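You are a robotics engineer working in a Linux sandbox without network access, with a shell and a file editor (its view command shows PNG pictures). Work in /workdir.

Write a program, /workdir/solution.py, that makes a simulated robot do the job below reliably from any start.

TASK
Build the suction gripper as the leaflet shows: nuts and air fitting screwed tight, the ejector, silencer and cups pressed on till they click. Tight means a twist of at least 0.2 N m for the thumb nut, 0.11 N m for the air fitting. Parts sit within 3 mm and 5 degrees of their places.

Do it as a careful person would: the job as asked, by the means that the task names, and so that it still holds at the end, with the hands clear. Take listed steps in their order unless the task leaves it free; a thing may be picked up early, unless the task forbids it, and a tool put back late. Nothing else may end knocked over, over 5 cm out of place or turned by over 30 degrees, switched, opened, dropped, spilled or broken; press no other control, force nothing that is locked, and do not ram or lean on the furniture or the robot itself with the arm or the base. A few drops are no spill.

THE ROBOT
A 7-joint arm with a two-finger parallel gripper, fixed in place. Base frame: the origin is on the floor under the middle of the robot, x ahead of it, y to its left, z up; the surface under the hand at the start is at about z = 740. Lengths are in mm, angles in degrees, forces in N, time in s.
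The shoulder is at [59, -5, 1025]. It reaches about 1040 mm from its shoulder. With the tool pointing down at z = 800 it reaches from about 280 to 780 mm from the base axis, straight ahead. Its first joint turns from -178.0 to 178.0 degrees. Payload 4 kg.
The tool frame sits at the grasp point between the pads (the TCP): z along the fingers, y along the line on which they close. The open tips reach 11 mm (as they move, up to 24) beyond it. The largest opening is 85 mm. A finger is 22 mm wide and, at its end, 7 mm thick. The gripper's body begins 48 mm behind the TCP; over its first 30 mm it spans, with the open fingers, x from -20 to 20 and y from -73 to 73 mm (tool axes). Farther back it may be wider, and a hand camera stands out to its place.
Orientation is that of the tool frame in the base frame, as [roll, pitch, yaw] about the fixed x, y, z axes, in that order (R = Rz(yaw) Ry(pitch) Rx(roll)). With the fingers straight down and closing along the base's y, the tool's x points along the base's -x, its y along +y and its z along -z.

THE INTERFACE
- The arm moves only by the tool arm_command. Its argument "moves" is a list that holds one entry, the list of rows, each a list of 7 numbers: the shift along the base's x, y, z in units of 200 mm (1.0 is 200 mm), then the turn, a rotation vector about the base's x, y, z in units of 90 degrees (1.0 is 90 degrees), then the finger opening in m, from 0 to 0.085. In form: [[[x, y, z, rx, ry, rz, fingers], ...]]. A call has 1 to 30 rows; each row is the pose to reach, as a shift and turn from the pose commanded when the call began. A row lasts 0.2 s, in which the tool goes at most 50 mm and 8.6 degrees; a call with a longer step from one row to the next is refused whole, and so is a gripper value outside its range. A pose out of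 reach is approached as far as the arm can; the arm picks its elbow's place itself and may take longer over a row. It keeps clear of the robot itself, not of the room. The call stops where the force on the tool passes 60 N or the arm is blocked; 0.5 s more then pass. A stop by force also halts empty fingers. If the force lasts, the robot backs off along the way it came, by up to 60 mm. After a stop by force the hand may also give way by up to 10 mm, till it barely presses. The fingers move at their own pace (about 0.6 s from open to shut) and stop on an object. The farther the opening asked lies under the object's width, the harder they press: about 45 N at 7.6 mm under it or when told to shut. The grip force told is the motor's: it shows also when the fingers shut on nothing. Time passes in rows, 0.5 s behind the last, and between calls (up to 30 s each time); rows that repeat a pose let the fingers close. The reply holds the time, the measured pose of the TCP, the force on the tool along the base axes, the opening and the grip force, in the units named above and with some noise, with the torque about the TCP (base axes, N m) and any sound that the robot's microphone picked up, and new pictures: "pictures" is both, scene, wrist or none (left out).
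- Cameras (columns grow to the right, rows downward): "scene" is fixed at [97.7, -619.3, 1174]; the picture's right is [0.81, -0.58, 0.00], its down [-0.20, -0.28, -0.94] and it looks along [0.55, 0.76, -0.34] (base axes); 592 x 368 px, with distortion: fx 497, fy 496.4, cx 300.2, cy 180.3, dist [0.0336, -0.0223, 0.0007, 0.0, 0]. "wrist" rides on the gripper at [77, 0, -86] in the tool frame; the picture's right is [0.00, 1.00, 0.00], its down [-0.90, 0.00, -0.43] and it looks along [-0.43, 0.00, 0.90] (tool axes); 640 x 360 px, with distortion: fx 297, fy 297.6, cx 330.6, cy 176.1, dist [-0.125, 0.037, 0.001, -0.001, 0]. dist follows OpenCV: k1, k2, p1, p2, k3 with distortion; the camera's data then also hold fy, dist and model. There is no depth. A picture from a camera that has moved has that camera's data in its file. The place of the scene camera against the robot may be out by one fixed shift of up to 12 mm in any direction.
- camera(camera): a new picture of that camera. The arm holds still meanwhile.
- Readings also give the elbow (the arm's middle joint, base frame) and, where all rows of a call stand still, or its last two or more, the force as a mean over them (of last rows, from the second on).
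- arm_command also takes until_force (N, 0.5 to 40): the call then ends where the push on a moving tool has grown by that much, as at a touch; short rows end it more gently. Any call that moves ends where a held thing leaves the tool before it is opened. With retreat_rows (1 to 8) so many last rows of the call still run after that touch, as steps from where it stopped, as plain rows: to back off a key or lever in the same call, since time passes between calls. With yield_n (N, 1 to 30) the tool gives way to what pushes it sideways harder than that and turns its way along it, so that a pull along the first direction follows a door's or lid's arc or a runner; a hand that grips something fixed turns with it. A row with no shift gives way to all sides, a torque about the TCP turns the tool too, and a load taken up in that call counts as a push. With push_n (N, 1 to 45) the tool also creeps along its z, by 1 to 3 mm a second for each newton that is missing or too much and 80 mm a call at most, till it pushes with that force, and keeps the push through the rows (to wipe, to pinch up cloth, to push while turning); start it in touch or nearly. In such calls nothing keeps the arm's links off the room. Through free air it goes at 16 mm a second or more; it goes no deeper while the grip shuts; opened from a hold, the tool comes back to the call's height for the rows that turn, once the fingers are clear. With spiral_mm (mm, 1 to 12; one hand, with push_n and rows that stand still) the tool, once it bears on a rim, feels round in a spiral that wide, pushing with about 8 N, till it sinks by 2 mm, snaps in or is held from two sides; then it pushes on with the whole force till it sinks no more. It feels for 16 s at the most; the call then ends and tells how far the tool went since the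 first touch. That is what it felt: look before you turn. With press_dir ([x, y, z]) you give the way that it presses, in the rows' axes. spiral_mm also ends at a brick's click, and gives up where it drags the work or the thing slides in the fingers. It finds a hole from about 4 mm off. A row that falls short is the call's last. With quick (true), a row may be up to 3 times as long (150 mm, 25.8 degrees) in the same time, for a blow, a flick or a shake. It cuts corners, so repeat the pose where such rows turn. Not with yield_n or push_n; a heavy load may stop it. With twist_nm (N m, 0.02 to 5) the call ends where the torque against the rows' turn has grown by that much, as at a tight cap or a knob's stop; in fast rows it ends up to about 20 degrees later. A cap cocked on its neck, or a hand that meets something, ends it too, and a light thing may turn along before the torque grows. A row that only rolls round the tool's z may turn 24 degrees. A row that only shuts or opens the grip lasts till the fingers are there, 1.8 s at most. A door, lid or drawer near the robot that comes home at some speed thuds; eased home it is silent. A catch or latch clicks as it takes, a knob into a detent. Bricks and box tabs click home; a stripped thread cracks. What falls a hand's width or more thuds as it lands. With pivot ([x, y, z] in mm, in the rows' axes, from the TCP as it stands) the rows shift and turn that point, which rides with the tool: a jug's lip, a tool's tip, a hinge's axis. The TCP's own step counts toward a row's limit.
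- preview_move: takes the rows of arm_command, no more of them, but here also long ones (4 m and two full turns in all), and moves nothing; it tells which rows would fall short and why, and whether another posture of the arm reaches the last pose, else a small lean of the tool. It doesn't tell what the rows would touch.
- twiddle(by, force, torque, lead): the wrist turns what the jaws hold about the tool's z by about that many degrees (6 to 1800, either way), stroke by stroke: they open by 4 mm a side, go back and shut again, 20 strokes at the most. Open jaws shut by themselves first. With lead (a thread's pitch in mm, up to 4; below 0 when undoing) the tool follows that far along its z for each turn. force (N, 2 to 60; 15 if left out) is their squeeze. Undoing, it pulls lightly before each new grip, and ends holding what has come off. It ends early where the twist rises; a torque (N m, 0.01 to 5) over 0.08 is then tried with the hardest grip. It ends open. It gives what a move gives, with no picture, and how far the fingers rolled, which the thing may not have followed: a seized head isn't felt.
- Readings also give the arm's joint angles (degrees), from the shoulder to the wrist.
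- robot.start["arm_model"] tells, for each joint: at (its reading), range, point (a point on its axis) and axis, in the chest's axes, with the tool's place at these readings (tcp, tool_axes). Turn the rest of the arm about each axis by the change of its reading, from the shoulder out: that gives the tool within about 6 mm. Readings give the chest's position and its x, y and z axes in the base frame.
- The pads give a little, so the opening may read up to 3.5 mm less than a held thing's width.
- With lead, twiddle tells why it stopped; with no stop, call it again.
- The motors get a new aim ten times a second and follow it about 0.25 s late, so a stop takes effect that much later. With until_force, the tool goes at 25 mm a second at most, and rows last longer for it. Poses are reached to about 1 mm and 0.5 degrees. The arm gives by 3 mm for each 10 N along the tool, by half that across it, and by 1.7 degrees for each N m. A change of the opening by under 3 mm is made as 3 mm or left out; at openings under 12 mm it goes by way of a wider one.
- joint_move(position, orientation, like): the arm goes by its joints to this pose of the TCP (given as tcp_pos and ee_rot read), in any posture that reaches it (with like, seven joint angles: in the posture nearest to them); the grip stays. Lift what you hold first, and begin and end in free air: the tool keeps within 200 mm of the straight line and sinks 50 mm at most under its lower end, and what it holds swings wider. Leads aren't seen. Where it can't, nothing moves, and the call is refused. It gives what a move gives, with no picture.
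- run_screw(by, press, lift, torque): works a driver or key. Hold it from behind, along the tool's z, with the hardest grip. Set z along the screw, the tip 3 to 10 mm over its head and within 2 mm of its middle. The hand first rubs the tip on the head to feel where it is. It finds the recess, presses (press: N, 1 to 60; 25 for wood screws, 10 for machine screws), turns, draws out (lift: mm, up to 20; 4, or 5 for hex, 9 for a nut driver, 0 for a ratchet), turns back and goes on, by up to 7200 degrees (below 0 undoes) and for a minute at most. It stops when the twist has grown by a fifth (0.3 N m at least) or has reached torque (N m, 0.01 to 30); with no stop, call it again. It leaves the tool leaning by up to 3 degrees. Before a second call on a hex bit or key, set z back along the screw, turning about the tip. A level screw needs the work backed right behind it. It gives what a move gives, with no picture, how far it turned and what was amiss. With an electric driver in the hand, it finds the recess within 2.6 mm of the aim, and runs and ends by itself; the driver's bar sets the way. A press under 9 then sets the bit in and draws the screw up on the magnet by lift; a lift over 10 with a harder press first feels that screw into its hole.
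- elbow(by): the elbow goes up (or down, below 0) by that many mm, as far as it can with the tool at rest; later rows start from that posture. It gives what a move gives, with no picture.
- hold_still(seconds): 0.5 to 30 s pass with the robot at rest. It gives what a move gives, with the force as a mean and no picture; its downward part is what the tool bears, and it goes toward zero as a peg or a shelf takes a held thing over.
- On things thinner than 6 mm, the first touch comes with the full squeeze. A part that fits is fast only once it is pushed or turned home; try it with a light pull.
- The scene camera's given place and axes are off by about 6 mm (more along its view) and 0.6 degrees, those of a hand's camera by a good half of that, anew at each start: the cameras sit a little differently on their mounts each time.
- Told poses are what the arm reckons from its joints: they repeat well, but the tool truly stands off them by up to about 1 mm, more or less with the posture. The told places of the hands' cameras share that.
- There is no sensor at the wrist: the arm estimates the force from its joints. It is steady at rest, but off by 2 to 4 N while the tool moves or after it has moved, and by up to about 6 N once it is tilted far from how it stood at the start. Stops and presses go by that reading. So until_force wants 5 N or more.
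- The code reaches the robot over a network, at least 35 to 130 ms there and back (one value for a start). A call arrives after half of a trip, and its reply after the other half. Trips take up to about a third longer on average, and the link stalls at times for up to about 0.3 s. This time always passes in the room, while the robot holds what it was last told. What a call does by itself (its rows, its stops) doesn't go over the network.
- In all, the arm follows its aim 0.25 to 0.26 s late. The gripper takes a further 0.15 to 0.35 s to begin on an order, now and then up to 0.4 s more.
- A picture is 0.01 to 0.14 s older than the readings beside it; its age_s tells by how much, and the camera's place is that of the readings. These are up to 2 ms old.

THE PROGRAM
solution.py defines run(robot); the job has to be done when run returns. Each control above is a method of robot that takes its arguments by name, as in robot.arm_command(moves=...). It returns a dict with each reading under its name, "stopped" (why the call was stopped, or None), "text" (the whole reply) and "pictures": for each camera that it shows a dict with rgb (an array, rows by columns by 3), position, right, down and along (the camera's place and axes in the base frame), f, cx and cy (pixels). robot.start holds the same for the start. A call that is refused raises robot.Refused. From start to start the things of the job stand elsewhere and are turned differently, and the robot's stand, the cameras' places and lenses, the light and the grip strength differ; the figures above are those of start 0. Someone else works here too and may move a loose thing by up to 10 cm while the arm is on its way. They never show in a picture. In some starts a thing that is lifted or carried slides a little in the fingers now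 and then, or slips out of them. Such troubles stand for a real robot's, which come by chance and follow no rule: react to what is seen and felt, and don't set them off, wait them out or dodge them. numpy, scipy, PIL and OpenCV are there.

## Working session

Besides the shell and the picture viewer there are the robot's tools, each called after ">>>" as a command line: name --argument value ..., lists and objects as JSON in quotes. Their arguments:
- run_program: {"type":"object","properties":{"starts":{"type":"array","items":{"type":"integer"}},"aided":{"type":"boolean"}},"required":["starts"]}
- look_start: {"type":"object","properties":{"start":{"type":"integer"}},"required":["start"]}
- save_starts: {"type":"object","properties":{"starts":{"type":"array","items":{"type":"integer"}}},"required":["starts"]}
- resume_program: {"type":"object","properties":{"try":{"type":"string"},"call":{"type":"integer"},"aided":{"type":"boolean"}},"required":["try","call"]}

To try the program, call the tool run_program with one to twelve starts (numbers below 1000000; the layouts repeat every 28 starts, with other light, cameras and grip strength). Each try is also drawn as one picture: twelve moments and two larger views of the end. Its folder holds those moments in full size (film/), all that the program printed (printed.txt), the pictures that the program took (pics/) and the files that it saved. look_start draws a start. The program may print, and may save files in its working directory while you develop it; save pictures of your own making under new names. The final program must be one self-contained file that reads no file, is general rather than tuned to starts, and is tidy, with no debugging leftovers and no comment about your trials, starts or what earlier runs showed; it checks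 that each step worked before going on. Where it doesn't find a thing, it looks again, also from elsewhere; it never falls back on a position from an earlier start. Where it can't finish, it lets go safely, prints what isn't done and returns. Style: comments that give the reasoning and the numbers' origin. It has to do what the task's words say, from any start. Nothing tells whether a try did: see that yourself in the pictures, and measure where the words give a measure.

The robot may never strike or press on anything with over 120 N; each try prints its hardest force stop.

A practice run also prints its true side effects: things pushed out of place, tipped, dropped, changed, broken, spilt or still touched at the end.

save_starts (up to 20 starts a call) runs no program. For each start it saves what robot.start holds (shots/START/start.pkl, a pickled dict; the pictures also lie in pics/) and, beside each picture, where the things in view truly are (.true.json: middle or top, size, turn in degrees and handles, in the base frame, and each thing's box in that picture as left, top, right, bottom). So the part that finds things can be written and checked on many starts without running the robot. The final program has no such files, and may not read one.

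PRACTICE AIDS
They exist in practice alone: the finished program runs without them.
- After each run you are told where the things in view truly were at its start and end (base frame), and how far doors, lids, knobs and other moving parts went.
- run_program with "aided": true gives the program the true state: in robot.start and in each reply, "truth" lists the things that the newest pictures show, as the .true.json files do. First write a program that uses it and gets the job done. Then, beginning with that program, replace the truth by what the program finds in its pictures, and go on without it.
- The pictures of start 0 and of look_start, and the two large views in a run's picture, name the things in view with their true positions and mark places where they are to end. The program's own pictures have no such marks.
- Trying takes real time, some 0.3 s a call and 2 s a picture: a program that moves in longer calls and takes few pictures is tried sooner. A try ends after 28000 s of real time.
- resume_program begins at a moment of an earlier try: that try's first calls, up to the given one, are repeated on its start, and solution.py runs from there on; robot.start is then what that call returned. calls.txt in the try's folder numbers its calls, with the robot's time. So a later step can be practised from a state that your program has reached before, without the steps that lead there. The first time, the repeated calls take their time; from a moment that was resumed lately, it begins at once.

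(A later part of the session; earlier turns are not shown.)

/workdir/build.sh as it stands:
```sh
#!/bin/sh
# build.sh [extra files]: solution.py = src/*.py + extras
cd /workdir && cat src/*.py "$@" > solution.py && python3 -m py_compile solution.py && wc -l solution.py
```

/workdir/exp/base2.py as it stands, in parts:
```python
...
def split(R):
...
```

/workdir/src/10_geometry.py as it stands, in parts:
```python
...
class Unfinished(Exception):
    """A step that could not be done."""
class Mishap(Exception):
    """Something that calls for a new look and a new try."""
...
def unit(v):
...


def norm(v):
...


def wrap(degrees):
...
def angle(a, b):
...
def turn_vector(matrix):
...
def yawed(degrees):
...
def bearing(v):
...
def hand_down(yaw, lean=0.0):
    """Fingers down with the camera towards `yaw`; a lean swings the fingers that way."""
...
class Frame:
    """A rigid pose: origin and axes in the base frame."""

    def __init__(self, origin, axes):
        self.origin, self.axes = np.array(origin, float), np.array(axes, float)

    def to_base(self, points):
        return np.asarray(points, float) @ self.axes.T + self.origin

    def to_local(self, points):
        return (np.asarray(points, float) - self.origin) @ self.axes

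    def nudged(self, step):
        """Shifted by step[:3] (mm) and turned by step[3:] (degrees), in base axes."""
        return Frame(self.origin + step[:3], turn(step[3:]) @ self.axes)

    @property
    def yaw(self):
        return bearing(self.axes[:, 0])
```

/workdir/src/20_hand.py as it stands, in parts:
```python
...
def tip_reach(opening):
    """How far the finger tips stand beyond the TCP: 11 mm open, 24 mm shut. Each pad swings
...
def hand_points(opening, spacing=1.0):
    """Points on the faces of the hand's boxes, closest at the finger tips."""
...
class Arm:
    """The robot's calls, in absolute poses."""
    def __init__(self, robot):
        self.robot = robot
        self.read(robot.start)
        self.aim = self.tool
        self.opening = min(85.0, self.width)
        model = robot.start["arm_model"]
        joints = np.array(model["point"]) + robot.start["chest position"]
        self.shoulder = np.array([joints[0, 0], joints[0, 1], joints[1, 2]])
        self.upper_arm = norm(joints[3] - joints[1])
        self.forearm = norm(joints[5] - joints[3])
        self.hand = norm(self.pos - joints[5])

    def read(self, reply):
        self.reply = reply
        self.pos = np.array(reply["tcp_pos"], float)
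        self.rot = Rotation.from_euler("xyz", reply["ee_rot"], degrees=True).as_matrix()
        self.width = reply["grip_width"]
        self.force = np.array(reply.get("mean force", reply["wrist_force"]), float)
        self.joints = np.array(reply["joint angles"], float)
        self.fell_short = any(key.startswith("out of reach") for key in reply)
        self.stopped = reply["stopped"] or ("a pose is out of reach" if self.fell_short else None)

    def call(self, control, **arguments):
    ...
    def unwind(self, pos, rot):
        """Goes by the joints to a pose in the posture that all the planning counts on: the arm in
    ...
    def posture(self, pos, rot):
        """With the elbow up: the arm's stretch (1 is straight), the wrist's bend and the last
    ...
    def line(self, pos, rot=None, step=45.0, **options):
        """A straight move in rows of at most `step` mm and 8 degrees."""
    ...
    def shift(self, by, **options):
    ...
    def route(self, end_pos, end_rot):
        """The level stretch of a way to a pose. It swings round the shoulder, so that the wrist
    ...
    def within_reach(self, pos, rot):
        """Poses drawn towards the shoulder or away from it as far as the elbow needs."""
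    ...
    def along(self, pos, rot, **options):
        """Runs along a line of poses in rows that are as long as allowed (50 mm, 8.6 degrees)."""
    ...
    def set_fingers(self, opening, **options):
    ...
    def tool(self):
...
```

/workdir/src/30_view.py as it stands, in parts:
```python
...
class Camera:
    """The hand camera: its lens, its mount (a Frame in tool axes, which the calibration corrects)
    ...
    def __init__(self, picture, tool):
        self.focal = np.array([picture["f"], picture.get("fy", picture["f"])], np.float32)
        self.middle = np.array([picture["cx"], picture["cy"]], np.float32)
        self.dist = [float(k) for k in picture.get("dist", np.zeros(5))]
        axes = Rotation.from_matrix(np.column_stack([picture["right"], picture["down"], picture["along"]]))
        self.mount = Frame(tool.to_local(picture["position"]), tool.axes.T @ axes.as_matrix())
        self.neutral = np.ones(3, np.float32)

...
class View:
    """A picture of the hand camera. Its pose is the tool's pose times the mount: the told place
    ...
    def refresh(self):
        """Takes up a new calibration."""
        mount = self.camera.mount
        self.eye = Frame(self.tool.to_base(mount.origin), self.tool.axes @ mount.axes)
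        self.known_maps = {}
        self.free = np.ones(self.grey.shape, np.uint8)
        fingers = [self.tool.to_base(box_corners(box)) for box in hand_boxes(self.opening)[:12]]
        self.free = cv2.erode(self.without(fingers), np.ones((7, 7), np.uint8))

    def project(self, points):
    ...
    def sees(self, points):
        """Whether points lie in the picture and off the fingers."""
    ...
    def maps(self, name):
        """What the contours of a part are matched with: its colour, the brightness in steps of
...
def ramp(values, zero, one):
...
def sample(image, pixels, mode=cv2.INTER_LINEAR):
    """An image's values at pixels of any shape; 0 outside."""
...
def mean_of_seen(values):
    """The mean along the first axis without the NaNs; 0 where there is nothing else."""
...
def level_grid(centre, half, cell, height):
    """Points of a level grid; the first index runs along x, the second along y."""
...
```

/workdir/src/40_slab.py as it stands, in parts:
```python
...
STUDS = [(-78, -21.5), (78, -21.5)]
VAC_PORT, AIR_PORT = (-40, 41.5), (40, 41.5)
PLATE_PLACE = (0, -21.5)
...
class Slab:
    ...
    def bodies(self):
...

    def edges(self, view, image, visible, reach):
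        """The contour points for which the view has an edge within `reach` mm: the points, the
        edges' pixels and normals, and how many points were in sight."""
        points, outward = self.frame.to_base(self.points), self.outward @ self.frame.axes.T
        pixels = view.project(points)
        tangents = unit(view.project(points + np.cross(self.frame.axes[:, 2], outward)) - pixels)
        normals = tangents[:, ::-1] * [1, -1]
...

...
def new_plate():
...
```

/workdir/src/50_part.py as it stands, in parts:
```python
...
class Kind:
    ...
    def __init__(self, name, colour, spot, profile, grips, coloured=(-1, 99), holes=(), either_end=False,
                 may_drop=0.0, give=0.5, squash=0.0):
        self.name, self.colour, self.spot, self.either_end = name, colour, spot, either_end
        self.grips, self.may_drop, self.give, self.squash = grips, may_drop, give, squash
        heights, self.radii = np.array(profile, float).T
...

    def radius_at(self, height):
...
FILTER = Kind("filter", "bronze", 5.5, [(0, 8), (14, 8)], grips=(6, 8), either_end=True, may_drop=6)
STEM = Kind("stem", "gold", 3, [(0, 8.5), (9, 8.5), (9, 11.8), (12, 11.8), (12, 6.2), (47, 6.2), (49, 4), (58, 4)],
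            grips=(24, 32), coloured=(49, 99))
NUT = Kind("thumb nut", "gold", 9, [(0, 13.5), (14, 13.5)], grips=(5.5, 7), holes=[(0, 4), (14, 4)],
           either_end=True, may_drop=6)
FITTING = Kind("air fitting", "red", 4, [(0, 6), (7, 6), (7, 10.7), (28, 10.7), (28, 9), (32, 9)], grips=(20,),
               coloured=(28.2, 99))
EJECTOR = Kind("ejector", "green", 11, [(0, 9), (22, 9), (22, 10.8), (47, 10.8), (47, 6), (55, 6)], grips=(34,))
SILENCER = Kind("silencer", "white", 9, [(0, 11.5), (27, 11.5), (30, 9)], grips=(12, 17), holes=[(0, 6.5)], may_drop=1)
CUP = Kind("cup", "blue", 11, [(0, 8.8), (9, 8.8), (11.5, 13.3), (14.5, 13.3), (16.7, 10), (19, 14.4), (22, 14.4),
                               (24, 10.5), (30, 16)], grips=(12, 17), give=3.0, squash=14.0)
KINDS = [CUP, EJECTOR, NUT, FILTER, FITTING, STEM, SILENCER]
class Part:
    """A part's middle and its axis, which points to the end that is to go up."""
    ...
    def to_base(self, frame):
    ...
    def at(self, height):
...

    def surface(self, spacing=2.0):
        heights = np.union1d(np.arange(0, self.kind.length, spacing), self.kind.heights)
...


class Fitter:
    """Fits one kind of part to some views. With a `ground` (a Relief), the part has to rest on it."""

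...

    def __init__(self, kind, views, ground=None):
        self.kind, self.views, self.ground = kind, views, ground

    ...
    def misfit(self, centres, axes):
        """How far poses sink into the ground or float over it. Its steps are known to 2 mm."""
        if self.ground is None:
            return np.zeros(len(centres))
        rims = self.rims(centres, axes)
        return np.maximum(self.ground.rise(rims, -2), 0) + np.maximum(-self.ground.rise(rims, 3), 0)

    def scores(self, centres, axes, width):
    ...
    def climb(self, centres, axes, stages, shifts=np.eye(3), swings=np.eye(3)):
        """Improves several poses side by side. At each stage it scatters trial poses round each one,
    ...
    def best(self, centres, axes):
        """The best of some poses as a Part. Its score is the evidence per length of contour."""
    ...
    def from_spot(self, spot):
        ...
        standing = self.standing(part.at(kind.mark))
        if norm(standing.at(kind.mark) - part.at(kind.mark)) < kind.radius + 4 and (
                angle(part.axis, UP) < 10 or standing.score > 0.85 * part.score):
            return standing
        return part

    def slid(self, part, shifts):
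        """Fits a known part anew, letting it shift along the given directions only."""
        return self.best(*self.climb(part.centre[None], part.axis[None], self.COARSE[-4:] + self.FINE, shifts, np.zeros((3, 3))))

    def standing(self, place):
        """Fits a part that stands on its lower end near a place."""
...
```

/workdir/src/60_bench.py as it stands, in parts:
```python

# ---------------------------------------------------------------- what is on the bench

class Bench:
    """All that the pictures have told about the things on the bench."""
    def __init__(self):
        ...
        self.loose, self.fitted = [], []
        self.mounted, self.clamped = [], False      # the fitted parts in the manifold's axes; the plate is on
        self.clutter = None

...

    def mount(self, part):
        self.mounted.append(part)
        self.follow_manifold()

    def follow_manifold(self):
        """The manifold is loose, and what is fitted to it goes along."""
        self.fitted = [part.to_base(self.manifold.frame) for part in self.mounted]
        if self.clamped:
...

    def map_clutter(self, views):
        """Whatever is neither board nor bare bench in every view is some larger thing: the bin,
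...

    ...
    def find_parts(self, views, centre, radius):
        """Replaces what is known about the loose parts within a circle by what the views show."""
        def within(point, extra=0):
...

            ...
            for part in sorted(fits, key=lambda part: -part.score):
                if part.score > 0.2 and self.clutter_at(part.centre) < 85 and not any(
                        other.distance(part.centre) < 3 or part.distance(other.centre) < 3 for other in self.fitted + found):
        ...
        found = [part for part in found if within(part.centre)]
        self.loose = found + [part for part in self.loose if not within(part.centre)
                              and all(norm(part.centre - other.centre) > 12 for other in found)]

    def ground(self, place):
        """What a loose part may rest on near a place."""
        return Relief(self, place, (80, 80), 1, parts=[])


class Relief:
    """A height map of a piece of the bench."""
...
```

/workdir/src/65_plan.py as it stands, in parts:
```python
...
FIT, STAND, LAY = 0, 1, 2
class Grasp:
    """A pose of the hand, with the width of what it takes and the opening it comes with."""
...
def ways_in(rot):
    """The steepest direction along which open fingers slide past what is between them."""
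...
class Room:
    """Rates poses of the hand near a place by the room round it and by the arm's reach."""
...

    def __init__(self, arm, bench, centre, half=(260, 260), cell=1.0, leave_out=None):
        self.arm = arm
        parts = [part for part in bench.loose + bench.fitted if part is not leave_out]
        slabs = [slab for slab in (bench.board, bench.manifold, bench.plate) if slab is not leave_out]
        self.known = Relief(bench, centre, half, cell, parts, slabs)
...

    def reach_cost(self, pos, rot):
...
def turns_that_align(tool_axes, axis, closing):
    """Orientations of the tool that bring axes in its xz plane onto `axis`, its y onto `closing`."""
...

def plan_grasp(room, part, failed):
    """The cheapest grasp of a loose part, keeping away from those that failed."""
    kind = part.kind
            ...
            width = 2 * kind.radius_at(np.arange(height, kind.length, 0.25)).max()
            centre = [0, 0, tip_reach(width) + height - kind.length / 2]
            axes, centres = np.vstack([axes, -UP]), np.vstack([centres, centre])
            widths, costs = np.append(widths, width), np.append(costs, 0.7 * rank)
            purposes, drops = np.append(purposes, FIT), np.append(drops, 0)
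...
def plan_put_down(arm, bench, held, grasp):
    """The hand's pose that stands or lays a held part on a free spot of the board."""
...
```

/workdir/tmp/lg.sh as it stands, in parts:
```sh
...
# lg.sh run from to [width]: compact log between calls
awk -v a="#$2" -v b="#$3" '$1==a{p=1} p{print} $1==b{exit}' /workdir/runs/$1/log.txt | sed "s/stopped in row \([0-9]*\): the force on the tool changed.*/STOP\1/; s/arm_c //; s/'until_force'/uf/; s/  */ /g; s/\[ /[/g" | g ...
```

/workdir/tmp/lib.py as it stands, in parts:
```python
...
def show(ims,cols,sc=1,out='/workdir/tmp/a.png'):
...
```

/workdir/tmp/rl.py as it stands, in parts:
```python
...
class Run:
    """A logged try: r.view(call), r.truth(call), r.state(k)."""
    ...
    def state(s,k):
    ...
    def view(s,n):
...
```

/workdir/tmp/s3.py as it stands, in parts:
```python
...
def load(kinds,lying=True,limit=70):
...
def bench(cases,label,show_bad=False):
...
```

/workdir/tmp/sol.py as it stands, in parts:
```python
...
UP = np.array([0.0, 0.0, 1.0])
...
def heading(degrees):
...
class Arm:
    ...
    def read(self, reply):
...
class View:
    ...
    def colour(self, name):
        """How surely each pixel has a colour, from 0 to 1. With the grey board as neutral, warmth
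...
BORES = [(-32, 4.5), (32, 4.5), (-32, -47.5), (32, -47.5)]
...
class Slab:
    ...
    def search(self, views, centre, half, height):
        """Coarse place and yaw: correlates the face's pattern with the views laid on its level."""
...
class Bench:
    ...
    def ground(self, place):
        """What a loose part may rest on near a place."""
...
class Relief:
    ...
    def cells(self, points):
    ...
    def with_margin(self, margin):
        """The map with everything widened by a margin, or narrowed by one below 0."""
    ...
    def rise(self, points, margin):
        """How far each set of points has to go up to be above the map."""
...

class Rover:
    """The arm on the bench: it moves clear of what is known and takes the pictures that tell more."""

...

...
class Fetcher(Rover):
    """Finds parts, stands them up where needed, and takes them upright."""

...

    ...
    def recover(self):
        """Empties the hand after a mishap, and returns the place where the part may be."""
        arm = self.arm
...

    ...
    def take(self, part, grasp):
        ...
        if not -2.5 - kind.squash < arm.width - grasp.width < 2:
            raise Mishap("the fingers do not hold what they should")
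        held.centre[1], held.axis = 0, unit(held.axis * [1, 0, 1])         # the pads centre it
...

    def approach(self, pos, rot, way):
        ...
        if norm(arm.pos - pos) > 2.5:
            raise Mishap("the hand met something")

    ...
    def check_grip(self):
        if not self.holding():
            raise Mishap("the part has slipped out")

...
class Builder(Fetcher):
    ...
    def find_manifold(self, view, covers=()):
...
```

```bash
cd /workdir && for d in runs/01[0-3]*; do echo -n "$(basename $d): "; awk '/=== STEP/{k=$4 ($4=="screw"||$4=="press"?$5:"")} /< enter/{printf "%s %s; ",substr(k,5,8),$3}' $d/log.txt; echo; done | cut -c1-260; grep -h "slab \[92 38\]" runs/01[0-3]*/log.txt | awk '{print $4,$NF}' | tr '\n' ';' | cut -c1-900; echo; awk '/=== STEP 9/{p=1} /=== STEP 10/{p=0} p' runs/012_start15/log.txt | sed "s/stopped in row \([0-9]*\): the force on the tool changed.*/STOP\1/; s/arm_c //; s/'until_force'/uf/; s/  */ /g; s/\[ /[/g" | cut -c1-120
```

```text
010_start0: 
010_start14: 
011_start0: 
012_start11: filter 4.59; filter 4.30; filter 4.52; filter 4.70; stem 9.55; stem 9.35; stem 9.51; stem 9.32; wthumb 1.29; 
012_start15: filter 4.63; filter 4.02; filter 4.39; filter 4.58; stem 9.45; stem 9.43; stem 9.51; stem 9.77; wthumb -0.93; 
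012_start17: filter 4.32; filter 4.38; filter 4.63; filter 4.43; stem 9.19; stem 9.39; stem 9.52; stem 9.28; wthumb 1.65; wthumb 5.84; 
012_start2: filter 4.50; 
012_start9: filter 4.71; filter 4.62; filter 4.73; filter 4.34; stem 9.19; stem 9.30; stem 9.32; 
013_start0: stem 9.43; wair 2.18; 
013_start14: stem 9.43; wair 1.28; 
013_start2: stem 9.58; wair 2.71; 
12 share0.98;2 share0.95;1 share0.87;1 share0.79;12 share0.98;2 share0.90;1 share0.80;1 share0.75;12 share0.96;12 share0.93;2 share0.95;1 share0.70;12 share0.98;2 share0.89;1 share0.79;12 share0.95;2 share0.89;1 share0.74;12 share0.95;12 share0.94;12 share0.97;12 share0.98;12 share0.98;

=== STEP 9 fit_plate
#170 t395.7 12 [506.1 43.4 879.4] F [1.2 0.4 -1.4] w85.3 g0.2 PIC 
#171 t397.6 6 [468. 190.5 877.8] F [1.6 0.1 -1. ] w85.3 g0.0 PIC 
slab [92 38] 2 [542.5 130.5 763.6] yaw90.10 tilt0.1 share0.89
#172 t400.9 11 [542.5 129.8 811.8] F [-0.1 0.6 -1.1] w26.5 g0.0 
#173 t402.5 5 {uf: 9} [542.3 130.3 797.7] F [0.8 0.3 -0.4] w26.5 g0.0 
#174 t404.1 5 {uf: 8} [543.1 130.4 791.9] F [0.4 0.2 -0.8] w26.5 g0.1 
#175 t405.4 1 [542.9 130.4 791.9] F [-0. 0.4 -0.8] w12.0 g32.8 
#176 t406.8 4 [543.2 130.4 806.5] F [0.2 -0.3 -4. ] w12.0 g33.2 
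#177 t411.2 16 [721.2 120.4 877. ] F [0.5 -0.1 -2.8] w12.0 g32.7 PIC 
slab [92 38] 1 [721.4 120.3 848.8] yaw-9.37 tilt0.6 share0.79
slab [95. 63.1] 1 [718.5 99.1 787.7] yaw170.62 tilt0.0 share0.73
#178 t412.2 2 [721.6 120.3 874.1] F [1. -0.3 -3. ] w12.0 g33.2 
#179 t417.4 23 {uf: 7} [722.2 120.5 826. ] F [0.6 -1.1 2.8] w12.0 g33.2 
#180 t419.0 1 [721.9 120.7 826.1] F [0.6 -0.5 -0.9] w24.4 g0.0 
#181 t420.0 2 [721.8 120.7 826. ] F [0.7 -0.4 -0.5] w24.4 g0.1 
#182 t421.8 6 [722.1 120.4 883.1] F [0.9 0.6 -1.8] w24.4 g0.0 PIC 
```

```bash
cd /workdir && awk '/=== STEP 6/{p=1} p' runs/013_start0/log.txt | sed "s/stopped in row \([0-9]*\): the force on the tool changed.*/STOP\1/; s/arm_c //; s/'until_force'/uf/; s/  */ /g; s/\[ /[/g" | cut -c1-120; grep -c elbow runs/013*/log.txt; python3 - <<'P'
import pickle
L=pickle.load(open('/workdir/runs/013_start2/log.pkl','rb'))
for i,(n,c,a,r,p) in enumerate(L):
    if c in('elbow','joint_move') and n<100: print(n,c,L[i-1][3]['joint angles'],r['joint angles'])
P
```

```text
=== STEP 6 drag
#193 t560.3 6 [631.8 108.9 837.7] F [0.3 -0.2 -0.5] w26.4 g0.1 
#194 t561.9 5 {uf: 9} [632.1 108.8 824. ] F [0.8 -0.5 -0.4] w26.4 g0.2 
#195 t563.5 5 {uf: 8} [632.3 108.8 818.6] F [0.8 0. 0.6] w26.4 g0.1 
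#196 t564.8 1 [632.4 108.6 818.8] F [0.8 -0.1 0.8] w7.6 g44.8 
#197 t570.2 24 [569.9 106.2 818.6] F [8.5 -1.7 -0.3] w7.6 g44.5 PIC 
#198 t571.8 1 [569.9 106.2 818.7] F [1.8 1.1 -0.3] w26.0 g0.1 
#199 t573.3 4 [566.1 109.3 908.3] F [0.1 -1.1 -0.6] w26.0 g0.0 PIC 
slab [95. 63.1] 1 [589.9 27.3 788.1] yaw118.38 tilt0.0 share0.47
#200 t576.1 6 [570.8 105.3 837.9] F [1.3 0.2 -0.7] w26.0 g0.1 
#201 t577.7 5 {uf: 9} [571.7 106.1 824.8] F [1.1 -0.8 1.1] w26.0 g0.1 
#202 t579.5 6 {uf: 8} [572. 106.3 818.7] F [1.2 -0.9 0.3] w26.0 g0.0 
#203 t581.0 1 [572.1 106.3 818.8] F [1.3 -0.8 0.4] w7.6 g44.7 
#204 t586.4 24 [511. 105.1 818.9] F [9.8 -1.1 -0.5] w7.2 g45.3 PIC 
#205 t588.0 1 [511. 105. 818.9] F [2.3 0.5 -0.6] w26.0 g0.1 
#206 t589.4 4 [505.8 106.3 908.6] F [0.3 0.7 -1.1] w26.0 g0.2 PIC 
slab [95. 63.1] 1 [552.8 35.6 788.1] yaw136.09 tilt0.0 share0.45
runs/013_start0/log.txt:9
runs/013_start14/log.txt:11
runs/013_start2/log.txt:16
2 joint_move [123.9, -50.9, 74.9, 93.7, 49.4, 99.3, 133.5] [-0.6, 9.2, -9.7, 94.4, 3.8, 64.8, -10.0]
11 elbow [-22.6, 39.6, -38.9, 87.0, 26.6, 62.7, 78.0] [-13.8, 36.0, -23.0, 87.2, 15.2, 59.9, 87.3]
33 elbow [9.4, 71.6, 48.6, 58.7, -9.8, 41.0, -87.3] [-3.5, 65.5, 13.8, 57.6, 36.8, 45.4, -113.2]
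35 elbow [-39.3, 60.2, -28.7, 39.2, 25.4, 74.6, -1.4] [-37.9, 59.5, -23.4, 39.3, 20.5, 73.9, 0.3]
64 elbow [-48.8, 72.8, -42.7, 53.8, 20.8, 22.9, 30.8] [-40.4, 67.4, -17.0, 54.3, -30.3, 24.1, 63.2]
72 elbow [-26.3, 75.3, 25.4, 23.5, -44.7, 60.9, -136.6] [-26.3, 75.3, 25.4, 23.5, -44.7, 60.9, -136.6]
88 elbow [-55.9, 77.1, -41.8, 56.0, -27.4, 22.7, 70.6] [-41.2, 70.3, -1.4, 57.0, -81.2, 40.2, 94.0]
90 elbow [-24.6, 53.2, 36.5, 48.0, -38.4, 65.5, 27.0] [-32.7, 51.0, 13.0, 47.4, -16.9, 61.1, 18.0]
98 elbow [-13.2, 71.3, 36.9, 46.9, -50.3, 40.3, -126.3] [-18.9, 69.1, 18.9, 46.6, -27.3, 35.3, -136.1]
```

```bash
cd /workdir && python3 - <<'P'
def sub(f,a,b,n=1):
    s=open(f).read(); assert a in s,(f,a); open(f,'w').write(s.replace(a,b,n))
sub('src/50_part.py','''        """How far poses sink into the ground or float over it. Its steps are known to 2 mm."""
        if self.ground is None:
            return np.zeros(len(centres))
        rims = self.rims(centres, axes)
        return np.maximum(self.ground.rise(rims, -2), 0) + np.maximum(-self.ground.rise(rims, 3), 0)
''','''        """How far poses sink into the ground or float over it; its steps are known to 2 or 3 mm.
        Both halves of a part need a support, but the second may be a thing that is not mapped."""
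        if self.ground is None:
            return np.zeros(len(centres))
        rims = self.rims(centres, axes)
        gaps = np.maximum(rims[..., 2] - self.ground.with_margin(3)[self.ground.cells(rims)], 0)
        ahead = np.sum((rims - centres[:, None]) * (axes * [1, 1, 0] + [1e-6, 0, 0])[:, None], -1) > 0
        first, second = np.sort([np.where(half, gaps, 99).min(1) for half in (ahead, ~ahead)], 0)
        return np.maximum(self.ground.rise(rims, -2), 0) + first + np.minimum(second, 8) / 3
''')
P
cat > tmp/p1.py <<'P'
from rl import *
import re
def shows(part,view):
    k=part.kind; lo,hi=max(k.coloured[0],0),min(k.coloured[1],k.length)
    h=hi-min(2,(hi-lo)/2)
    pts=part.at(h)+0.65*k.radius_at(h)*heading(np.arange(0,360,30))
    v=view.at(view.colour(k.colour),pts); return np.nanmean(v) if np.isfinite(v).sum()>3 else np.nan
HOME={'fit_filter':(FILTER,-24),'fit_stem':(STEM,-10)}
res={}
for d in sorted(glob.glob('/workdir/runs/01[0-3]_*')):
    r=Run(d.split('/')[-1]); L=open(d+'/log.txt').read().split('\n'); let=False
    for l in L:
        if l.startswith('=== STEP'):
            w=l.split(); k=int(w[2]); m=re.search(r'\((\S+),(\S+)\)',l); place=(float(m[1]),float(m[2])) if m else None
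            if w[3] in HOME: kind,home=HOME[w[3]]
            elif m: kind=[q for q in KINDS if q.name.startswith(w[4])][0]; home={NUT:10,FITTING:-8,EJECTOR:-22,SILENCER:24,CUP:40}[kind]
        if '> let_go' in l: let=True
        m=re.match(r'\s*#(\d+) ',l)
        if m and let and 'PIC' in l:
            let=False
            if k+1 not in r.ks: continue
            r.state(k+1); v=r.view(int(m[1])); F=r.bench.manifold.frame
            res.setdefault(kind.name,[[],[]])[0].append(shows(Part(kind,[*place,home+kind.length/2],UP).to_base(F),v))
            if kind in (FILTER,STEM) and place!=BORES[3]: res[kind.name][1].append(shows(Part(kind,[*BORES[3],home+kind.length/2],UP).to_base(F),v))
for k,(a,b) in res.items(): print(k,np.sort(np.round(a,2)),'| absent',np.sort(np.round(b,2))[-12:])
P
cd tmp && python3 p1.py
```

```text
filter [0.39 0.5  0.51 0.53 0.59 0.59 0.6  0.61 0.61 0.62 0.63 0.63 0.64 0.64 0.64 0.65 0.65 0.66 0.67 0.68 0.68 0.68 0.7  0.71 0.72] | absent [ 0.  0.  0.  0.  0.  0.  0.  0.  0.  0.  0. nan]
stem [0.99 0.99 1.   1.   1.   1.   1.   1.   1.   1.   1.   1.   1.   1.   1.   1.   1.   1.   1.   1.   1.   1.   1.   1.   1.   1.   1.  ] | absent [0.   0.   0.   0.   0.   0.   0.11 0.76 0.82  nan  nan  nan]
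ejector [0.89 1.   1.   1.   1.   1.  ] | absent []
thumb nut [0.] | absent []
silencer [1. 1. 1.] | absent []
cup [0.   0.33 0.36] | absent []
air fitting [1. 1. 1.] | absent []
```

```bash
cd /workdir && cp -r src tmp/src_ctx3 && python3 - <<'P'
def sub(f,a,b,n=1):
    s=open(f).read(); assert a in s,(f,a); open(f,'w').write(s.replace(a,b,n))
# ---- arm: clicks
sub('src/20_hand.py','''        self.robot = robot
''','''        self.robot, self.clicks = robot, 0
''')
sub('src/20_hand.py','''        self.joints = np.array(''','''        self.clicks += any(sound in str(reply.get("heard")) for sound in ("snap", "click"))
        self.joints = np.array(''')
# ---- slab: locate
sub('src/40_slab.py','''    def edges(self, view''','''    def locate(self, views, centre, half, heights, doubt):
        """Searches at several heights and fits both ways round. Returns the best fit's share."""
        fits = []
        for height in heights:
            self.search(views, centre, half, height)
            for self.frame in self.frame.both_ways():
                fits.append((self.fit(views, doubt, (14, 10, 7, 5, 3, 2, 1.2)), self.frame))
        share, self.frame = max(fits, key=lambda fit: fit[0])
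        return share

    def edges(self, view''')
sub('src/10_geometry.py','''    @property
    def yaw''','''    def both_ways(self):
        return [self, Frame(self.origin, self.axes @ yawed(180))]

    def to_local_frame(self, frame):
        return Frame(self.to_local(frame.origin), self.axes.T @ frame.axes)

    def to_base_frame(self, frame):
        return Frame(self.to_base(frame.origin), self.axes @ frame.axes)

    @property
    def yaw''')
sub('src/30_view.py','''        mount = self.camera.mount
        self.eye = Frame(self.tool.to_base(mount.origin), self.tool.axes @ mount.axes)
''','''        self.eye = self.tool.to_base_frame(self.camera.mount)
''')
sub('src/30_view.py','''        self.mount = Frame(tool.to_local(picture["position"]), tool.axes.T @ axes.as_matrix())
''','''        self.mount = self.told_mount = tool.to_local_frame(Frame(picture["position"], axes.as_matrix()))
''')
# ---- parts
sub('src/50_part.py','''                 may_drop=0.0, give=0.5, squash=0.0):
        self.name, self.colour, self.spot, self.either_end = name, colour, spot, either_end
''','''                 may_drop=0.0, give=0.5, squash=0.0, least_score=0.2):
        self.name, self.colour, self.spot, self.either_end = name, colour, spot, either_end
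        self.least_score = least_score
''')
sub('src/50_part.py','grips=(24, 32), coloured=(49, 99))','grips=(24, 32), coloured=(49, 99), least_score=0.08)')
sub('src/50_part.py','''    def surface(self''','''    def showing(self, view):
        """How much of the part's colour a view has where its top would be; NaN if out of sight."""
        height = min(self.kind.coloured[1], self.kind.length) - 2
        values = view.at(view.maps(self.kind.colour)[..., 0],
                         self.at(height) + 0.65 * self.kind.radius_at(height) * heading(np.arange(0, 360, 30)))
        return mean_of_seen(values) if np.isfinite(values).sum() > 3 else np.nan

    def surface(self''')
sub('src/50_part.py','''        if norm(standing.at(kind.mark) - part.at(kind.mark)) < kind.radius + 4 and (
                angle(part.axis, UP) < 10 or standing.score > 0.85 * part.score):
            return standing
        return part

    def slid(self, part, shifts):
        """Fits a known part anew, letting it shift along the given directions only."""
        return self.best(*self.climb(part.centre[None], part.axis[None], self.COARSE[-4:] + self.FINE, shifts, np.zeros((3, 3))))
''','''        if (norm(standing.at(kind.mark) - part.at(kind.mark)) < kind.radius + 4
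                and standing.score > (0.6 if angle(part.axis, UP) < 10 else 0.85) * part.score):
            return standing
        return part
''')
sub('src/50_part.py','''    """Fits one kind of part to some views. With a `ground` (a Relief), the part has to rest on it."""''','''    """Fits one kind of part, which has to rest on the `ground` (a Relief), to some views."""''')
sub('src/50_part.py','ground=None):','ground):')
sub('src/50_part.py','''        if self.ground is None:
            return np.zeros(len(centres))
''','')
# ---- bench
sub('src/60_bench.py','''# ---------------------------------------------------------------- what is on the bench
''','''# ---------------------------------------------------------------- the leaflet

class Seat:
    """Where a part goes on the manifold. `mouth` and `home` are the heights of the part's lower end
    over the manifold's top where it meets its seat and where it ends. `entry` is the range of depths
    under the mouth at which it stops in a light touch once it has found the seat; on the rim it stops
    higher. A thread is its pitch and the torque to ask for."""

    def __init__(self, kind, place, mouth, home, entry, thread=None, clicks=False):
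        self.kind, self.place, self.mouth, self.home = kind, place, mouth, home
        self.entry, self.thread, self.clicks = entry, thread, clicks

    def part(self, manifold):
        return Part(self.kind, manifold.at(self.place, self.home + self.kind.length / 2), UP)


# The leaflet's order; the plate goes on before the nuts. The torques are those of the task plus 0.1
# and 0.07 N m, since the arm's reading of them scatters by 0.05 N m.
SEATS = [*(Seat(FILTER, place, 0, -24, (3, 5)) for place in BORES),
         *(Seat(STEM, place, 0, -9.5, (7, 12)) for place in BORES),
         *(Seat(NUT, place, 19, 10, (0.6, 4), thread=(1.25, 0.3)) for place in STUDS),
         Seat(FITTING, AIR_PORT, 0, -5, (0.6, 5), thread=(1.0, 0.18)),
         Seat(EJECTOR, VAC_PORT, 0, -22, (4, 20), clicks=True),
         Seat(SILENCER, VAC_PORT, 33, 24, (4, 11), clicks=True),
         *(Seat(CUP, place, 48, 39, (4, 12), clicks=True) for place in BORES)]


# ---------------------------------------------------------------- what is on the bench
''')
sub('src/60_bench.py','''      # the fitted parts in the manifold's axes; the plate is on''','''      # the seats that are filled; whether the plate is on''')
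sub('src/60_bench.py','''    def mount(self, part):
        self.mounted.append(part)
        self.follow_manifold()

''','')
sub('src/60_bench.py','''[part.to_base(self.manifold.frame) for part in self.mounted]''','''[seat.part(self.manifold) for seat in self.mounted]''')
sub('src/60_bench.py','''    def map_clutter(''','''    def find_manifold(self, views, covers=(), reaches=(5, 2.5, 1.2)):
        """Follows small shifts of the manifold. Returns whether it was seen."""
        manifold, before = self.manifold, self.manifold.frame
        covers = [*covers, *(part.surface(4) for part in self.fitted), *self.plate.bodies()]
        share = manifold.fit(views, (3, 3, 0.01, 0.01, 0.01, 3), reaches, covers)
        if share < 0.45:
            manifold.frame = before
        self.follow_manifold()
        return share >= 0.45

    def search_manifold(self, views):
        """Finds the manifold after a larger move; under the plate, by that."""
        before = self.manifold.frame
        if not self.clamped:
            share = self.manifold.locate(views, before.origin, (260, 260), before.origin[2:], (9, 9, 0.01, 0.01, 0.01, 5))
            frames = [self.manifold.frame] if share > 0.3 else []
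        else:
            self.plate.locate(views, before.origin, (260, 260), before.origin[2:] + 10, (9, 9, 0.01, 0.01, 0.01, 5))
            frames = [Frame(way.to_base(-np.array([*PLATE_PLACE, 10])), way.axes) for way in self.plate.frame.both_ways()]
        for self.manifold.frame in [*frames, before]:
            self.follow_manifold()
            if self.find_manifold(views, reaches=(10, 7, 5, 2.5, 1.2)):
                return True
        return False

    def over_manifold(self, point):
        return (np.abs(self.manifold.frame.to_local(point)[:2]) < self.manifold.half).all()

    def map_clutter(''')
sub('src/60_bench.py','if part.score > 0.2 and','if part.score > kind.least_score and')
sub('src/60_bench.py','''        self.loose = found + [part for part in self.loose if not within(part.centre)
                              and all(norm(part.centre - other.centre) > 12 for other in found)]
''','''        known = [part for part in self.loose if not within(part.centre)
                 and all(norm(part.centre - other.centre) > 12 for other in found)]
        # The kit has no spares, so any more than the open seats take are illusions or have gone.
        ranked = sorted(found + known, key=lambda part: -part.score - 0.15 * (part in found))
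        self.loose = [part for kind in KINDS for part in [part for part in ranked if part.kind is kind][:self.lacking(kind)]]

    def lacking(self, kind):
        return sum(seat.kind is kind and seat not in self.mounted for seat in SEATS)
''')
sub('src/60_bench.py','return Relief(self, place, (80, 80), 1, parts=[])','return Relief(self, place, (80, 80), 1, self.fitted)')
# ---- plan
sub('src/65_plan.py','''cell=1.0, leave_out=None):''','''cell=1.0, leave_out=()):''')
sub('src/65_plan.py','if part is not leave_out]','if part not in leave_out]')
sub('src/65_plan.py','if slab is not leave_out]','if slab not in leave_out]')
sub('src/65_plan.py','''def plan_grasp(room, part, failed):
    """The cheapest grasp of a loose part, keeping away from those that failed."""''','''def plan_grasp(room, part, failed, lean=0.0):
    """The cheapest grasp of a loose part, keeping away from those that failed. One that stands is
    taken for fitting by a hand with that lean."""''')
sub('src/65_plan.py','''            centre = [0, 0, tip_reach(width) + height - kind.length / 2]
            axes, centres = np.vstack([axes, -UP]), np.vstack([centres, centre])
''','''            axis = hand_down(0.0, lean)[2]
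            centre = tip_reach(width) * UP + (kind.length / 2 - height - 11 * abs(axis[0])) * axis
            axes, centres = np.vstack([axes, axis]), np.vstack([centres, centre])
''')
P
cat > src/70_eyes.py <<'P'


# ---------------------------------------------------------------- moving about and looking

class Rover:
    """The arm on the bench: it moves clear of what is known and takes the pictures that tell more."""

    def __init__(self, robot):
        self.arm, self.bench = Arm(robot), Bench()
        self.camera = Camera(robot.start["pictures"]["wrist"], self.arm.tool)
        self.load = np.zeros((0, 3))         # points of what the hand holds, in tool axes

    def surroundings(self):
        bench = self.bench
        return Relief(bench, bench.board.frame.origin, (420, 540), 3, bench.loose + bench.fitted, clutter=True)

    def go_home(self):
        """High over the bench, in the arm's plain posture."""
        arm = self.arm
        pos = np.array([[*arm.pos[:2], max(arm.pos[2], 1000)]])
        arm.line(arm.within_reach(pos, arm.rot[None])[0])
        with suppress(Mishap):
            arm.unwind(arm.shoulder + [430, 50, 40], hand_down(0.0, 12))

    def go(self, pos, rot, **options):
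        """Travels to a pose; if the arm's posture does not allow that, by way of its plain one."""
        arm = self.arm
        if abs(arm.joints[2]) > 40:          # the elbow has swung aside to spare the last joint
            arm.call("elbow", by=300)
        if not self.travel(pos, rot, **options) and arm.fell_short:
            self.go_home()
            self.travel(pos, rot, **options)
        if arm.stopped:
            raise Mishap(arm.stopped)

    def travel(self, pos, rot, **options):
        """To a pose by a way that passes 15 mm over all that is known, and no higher: what slips
        out of the fingers should not fall far."""
        arm = self.arm
        places, turns = arm.route(pos, rot)
        if self.bench.clutter is not None:
            points = np.vstack([hand_points(max(arm.width, 1), 1.5), hand_points(max(arm.opening, arm.width, 1), 1.5), self.load])
            rise = self.surroundings().rise(places[:, None] + points @ turns.transpose(0, 2, 1), 12) + 15
            heights = places[:, 2] + np.maximum(rise, 0)
            heights = np.minimum(np.maximum.accumulate(heights), np.maximum.accumulate(heights[::-1])[::-1])
            if rise.max() > 0:               # rows cut corners, so it rises a step early and sinks a step late
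                places[:, 2] = np.max([heights, np.r_[heights[1:], 0], np.r_[0, heights[:-1]]], 0)
        return arm.along([*arm.within_reach(places, turns), pos], [*turns, rot], **options)

    def view(self):
        """The picture that came with the last move, or a new one."""
        arm = self.arm
        if "wrist" not in arm.reply["pictures"]:
            arm.shift(0, rest=0, picture=True)
        return View(self.camera, arm.reply["pictures"]["wrist"]["rgb"], arm.tool, max(arm.width, 1))

    def look(self, target, offset, lean=12, yaw=None):
        """Takes a picture that has the target at `offset` in the camera's axes, or farther off
        where things are in the hand's way. The hand leans as the arm's reach needs it."""
        arm, mount = self.arm, self.camera.mount
        yaw = bearing(target - arm.shoulder) if yaw is None else yaw
        relief = self.surroundings() if self.bench.clutter is not None else None
        for change in sorted(range(-30, 50, 4), key=abs):
            rot = hand_down(yaw, lean + change)
            for farther in np.arange(1, 2.5, 0.1):
                pos = target - rot @ mount.to_base(farther * np.array(offset))
                if relief is None or relief.rise(pos + hand_points(85, 1.5) @ rot.T, 12) < -15:
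                    break
            if 0.38 < arm.posture(pos, rot)[0] < 0.96:
                break
        arm.opening = 85.0
        with suppress(Mishap):               # a picture from where it stopped serves too
            self.go(pos, rot, rest=2, picture=True)
        return self.view()

    def look_round(self, place, distance):
        """Three views of a place from different sides."""
        return [self.look(place, np.array(way) * distance) for way in ((-0.4, -0.25, 1), (0, 0.4, 1.1), (0.4, -0.25, 1))]

    def survey(self, spread=1.0, twist=0.0):
        """Twelve overlapping views of the board and the bench round it."""
        board = self.bench.board
        return [self.look(board.at((spread * x, spread * y * way)), (0, -30, 270), lean, board.frame.yaw + twist)
                for x, lean, way in ((-150, 8, 1), (0, 18, -1), (160, 30, 1)) for y in (-280, -95, 95, 280)]

    def take_stock(self):
        """Calibrates the camera on the manifold and maps the bench."""
        arm, bench = self.arm, self.bench
        self.go_home()
        ahead = np.array([*arm.pos[:2] + [80, 25], BENCH_LEVEL])
        for aside in ([0, 0, 0], [90, -110, 0], [-60, 130, 0], [90, 130, 0]):
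            far = [self.look(ahead + aside + [0, side, 0], (0, -90, 430), yaw=0) for side in (-110, 110)]
            close = self.calibrate(far, ahead)
            if close:
                break
        else:
            raise Unfinished("the manifold was not found")
        self.balance(close)
        for view in far + close:
            view.refresh()
        bench.board.search(far, ahead, (480, 640), bench.manifold.frame.origin[2] - 38)
        bench.board.frame = min(bench.board.frame.both_ways(), key=lambda frame: abs(frame.yaw))
        bench.board.fit(far, (10, 10, 0.1, 0.05, 0.05, 3), (12, 6, 3))
        self.touch_manifold()
        views = self.survey()
        bench.manifold.fit(far + close + views, (3, 3, 0.01, 0.05, 0.05, 1), (3, 2, 1.2), mount_doubt=MOUNT_DOUBT)
        bench.board.frame.origin[2] = bench.manifold.frame.origin[2] - 38
        if bench.board.fit(views, (5, 5, 0.01, 0.01, 0.01, 2), (5, 3, 2)) < 0.4:
            bench.board.locate(views, ahead, (480, 640), bench.board.frame.origin[2:], (10, 10, 0.01, 0.01, 0.01, 3))
            bench.board.frame = min(bench.board.frame.both_ways(), key=lambda frame: abs(frame.yaw))
        bench.plate.locate(views, bench.board.frame.origin, (300, 440), [bench.level + 24], PLATE_DOUBT)
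        bench.map_clutter(views + far)
        bench.find_parts(views, bench.board.frame.origin, 600)

    def calibrate(self, far, ahead):
        """Finds the manifold in two far views, and corrects the camera's mount from three close ones
        between which the hand only turns about its own axis. Returns those, or None if it failed."""
        arm, manifold, camera = self.arm, self.bench.manifold, self.camera
        top = BENCH_LEVEL + 48
        camera.mount = camera.told_mount
        for view in far:
            view.refresh()
        manifold.search(far, ahead, (360, 460), top)
        rough = manifold.frame.origin
        if max(manifold.locate([view], rough, (150, 150), [top], (10, 10, 10, 1, 1, 5)) for view in far) < 0.4:
            return None
        frames, close = [], []
        for yaw in bearing(rough - arm.shoulder) + np.array([-100, 0, 100]):
            self.go(arm.within_reach(rough[None] + 100 * UP, hand_down(yaw)[None])[0], hand_down(yaw), rest=3, picture=True)
            close.append(self.view())
            manifold.locate(close[-1:], rough, (150, 150), [top], (10, 10, 10, 1, 1, 5))
            frames.append(manifold.frame)
        # Each view puts the manifold off its true place by the mount's error, turned with the hand.
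        rows = np.vstack([np.hstack([np.eye(3), -view.tool.axes]) for view in close] + [[0, 0, 1, 0, 0, 0]])
        solution = np.linalg.lstsq(rows, np.hstack([frame.origin for frame in frames] + [top]), rcond=None)[0]
        manifold.frame = Frame(solution[:3], frames[1].axes)
        camera.mount = Frame(camera.mount.origin + solution[3:], camera.mount.axes)
        for view in far + close:
            view.refresh()
        return close if manifold.fit(far + close, (3, 3, 1, 1, 1, 1), (3, 2, 1.2), mount_doubt=MOUNT_DOUBT) > 0.6 else None

    def balance(self, views):
        """Takes the board round the manifold, the commonest thing there, as neutral grey."""
        grid = level_grid((0, 0), (135, 80), 3, -38)
        ring = self.bench.manifold.frame.to_base(grid[(np.abs(grid[..., :2]) > (105, 72)).any(-1)])
        colours = np.vstack([sample(view.rgb, view.project(ring))[view.sees(ring)] for view in views]) + 8.0
        colours = colours[colours.mean(1) > np.percentile(colours.mean(1), 40)]
        self.camera.neutral = np.median(colours / colours.mean(1, keepdims=True), 0).astype(np.float32)

    def touch_manifold(self):
        """Pictures leave heights least sure; a touch with the shut tips ties them to the arm's."""
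        arm, manifold = self.arm, self.bench.manifold
        arm.opening = 0.0
        top = manifold.at(PLATE_PLACE, tip_reach(0))
        arm.line(top + 12 * UP, rest=3)
        if arm.line(top - 10 * UP, step=1.2, rest=0, until_force=6) or arm.fell_short:
            raise Mishap("the manifold's top was not felt")
        manifold.frame = Frame([*manifold.frame.origin[:2], arm.pos[2] - tip_reach(0)], yawed(manifold.frame.yaw))
        arm.shift(90 * UP)
P
python3 - <<'P'
def sub(f,a,b,n=1):
    s=open(f).read(); assert a in s,(f,a); open(f,'w').write(s.replace(a,b,n))
sub('/workdir/src/70_eyes.py','''class Rover:''','''BENCH_LEVEL = 740.0                          # as the task gives it; a touch then tells it exactly
MOUNT_DOUBT = (3, 3, 3, 0.6, 0.6, 0.6)       # mm and degrees
PLATE_DOUBT = (10, 10, 10, 20, 20, 5)        # it may lean on something


class Rover:''')
P
cat > src/80_fetch.py <<'P'


# ---------------------------------------------------------------- getting a part into the hand

# Surveys to try in turn for a part that is missing: (spread, twist).
SEARCHES = [(1.0, 0), (1.35, 0), (1.15, 30), (0.8, -30)]


class Fetcher(Rover):
    """Finds parts, stands them up where needed, and takes them upright."""

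    def __init__(self, robot):
        super().__init__(robot)
        self.held = self.grasp = None        # the part in the hand, in tool axes, and its grasp
        self.squash = 0.0

    def inspect(self, place, distance=170):
        """Replaces what was known of the parts round a place by what three views show."""
        self.bench.find_parts(self.look_round(place, distance), place, 0.42 * distance)

    def plan(self, part, failed=(), lean=0.0, without=()):
        return plan_grasp(Room(self.arm, self.bench, part.centre, leave_out=(part, *without)), part, failed, lean)

    def choose(self, kind, failed):
        """The part of a kind to take next: one that lies on the work, else the easiest. Doubtful
        finds and parts that have been tried come last."""
        bench = self.bench

        def cost(part):
            grasp = self.plan(part, failed)
            return ((grasp.cost if grasp else 99) + 30 * ramp(part.score, 0.27, 0.2)
                    - 60 * (bench.over_manifold(part.centre) and part.score > 0.27)
                    + 8 * sum(norm(tried.pos - part.centre) < 50 for tried in failed))

        for search in [*SEARCHES, None]:
            parts = [part for part in bench.loose if part.kind is kind]
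            if parts:
                return min(parts, key=cost)
            if search:
                bench.find_parts(self.survey(*search), bench.board.frame.origin, 600)
        raise Unfinished(f"a {kind.name} was not found")

    def in_the_way(self, part, grasp):
        """A neighbour that leaves no good grasp of a part, and the grasp to move that one with."""
        cost = grasp.cost if grasp else np.inf
        for other in self.bench.loose:
            if cost > 26 and other is not part and other.distance(part.centre) < 60:
                freed, moving = self.plan(part, without=(other,)), self.plan(other)
                if freed and moving and max(freed.cost, moving.cost) < cost - 10:
                    return other, moving
        return None

    def fetch(self, kind, lean):
        """Ends with a part upright in a hand that has this lean."""
        bench, failed, place = self.bench, [], None
        for _ in range(24):
            if place is None:
                place = self.choose(kind, failed).centre
            self.inspect(place)
            near = [part for part in bench.loose if part.kind is kind and norm(part.centre - place) < 45]
            if not near:                     # moved by someone, or rolled away
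                self.inspect(place, 330)
                place = None
                continue
            part = min(near, key=lambda part: norm(part.centre - place))
            grasp = self.plan(part, failed, lean)
            taken, grasp = self.in_the_way(part, grasp) or (part, grasp)
            if grasp is None:
                raise Unfinished(f"there is no room to take a {kind.name}")
            try:
                self.take(taken, grasp)
            except Mishap:
                failed.append(grasp)
                self.recover()
                place = None if len(failed) % 3 == 0 else part.centre
                continue
            if taken is part and grasp.purpose == FIT:
                return
            try:
                place = self.put_down()
            except Mishap:
                place = self.recover()
            place = place if taken is part else part.centre
        raise Unfinished(f"a {kind.name} could not be taken")

    def approach(self, grasp, way):
        """To a grasp along `way`, feeling its way from where the hand comes near anything."""
        arm, pos, rot = self.arm, grasp.pos, grasp.rot
        self.grasp, arm.opening = grasp, grasp.opening
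        relief, points = self.surroundings(), pos + hand_points(grasp.opening, 1.5) @ rot.T
        back = next((back for back in range(20, 80, 10) if relief.rise(points + back * way, 3) < 0), 80)
        self.go(arm.within_reach(pos[None] + back * way, rot[None])[0], rot)
        if arm.line(pos + 6 * way, rot, step=4, rest=1, until_force=9):
            arm.line(pos, rot, step=2, rest=2, until_force=8)
        if norm(arm.pos - pos) > 2.5:
            raise Mishap("the hand met something")

    def shut(self, squash=0.0):
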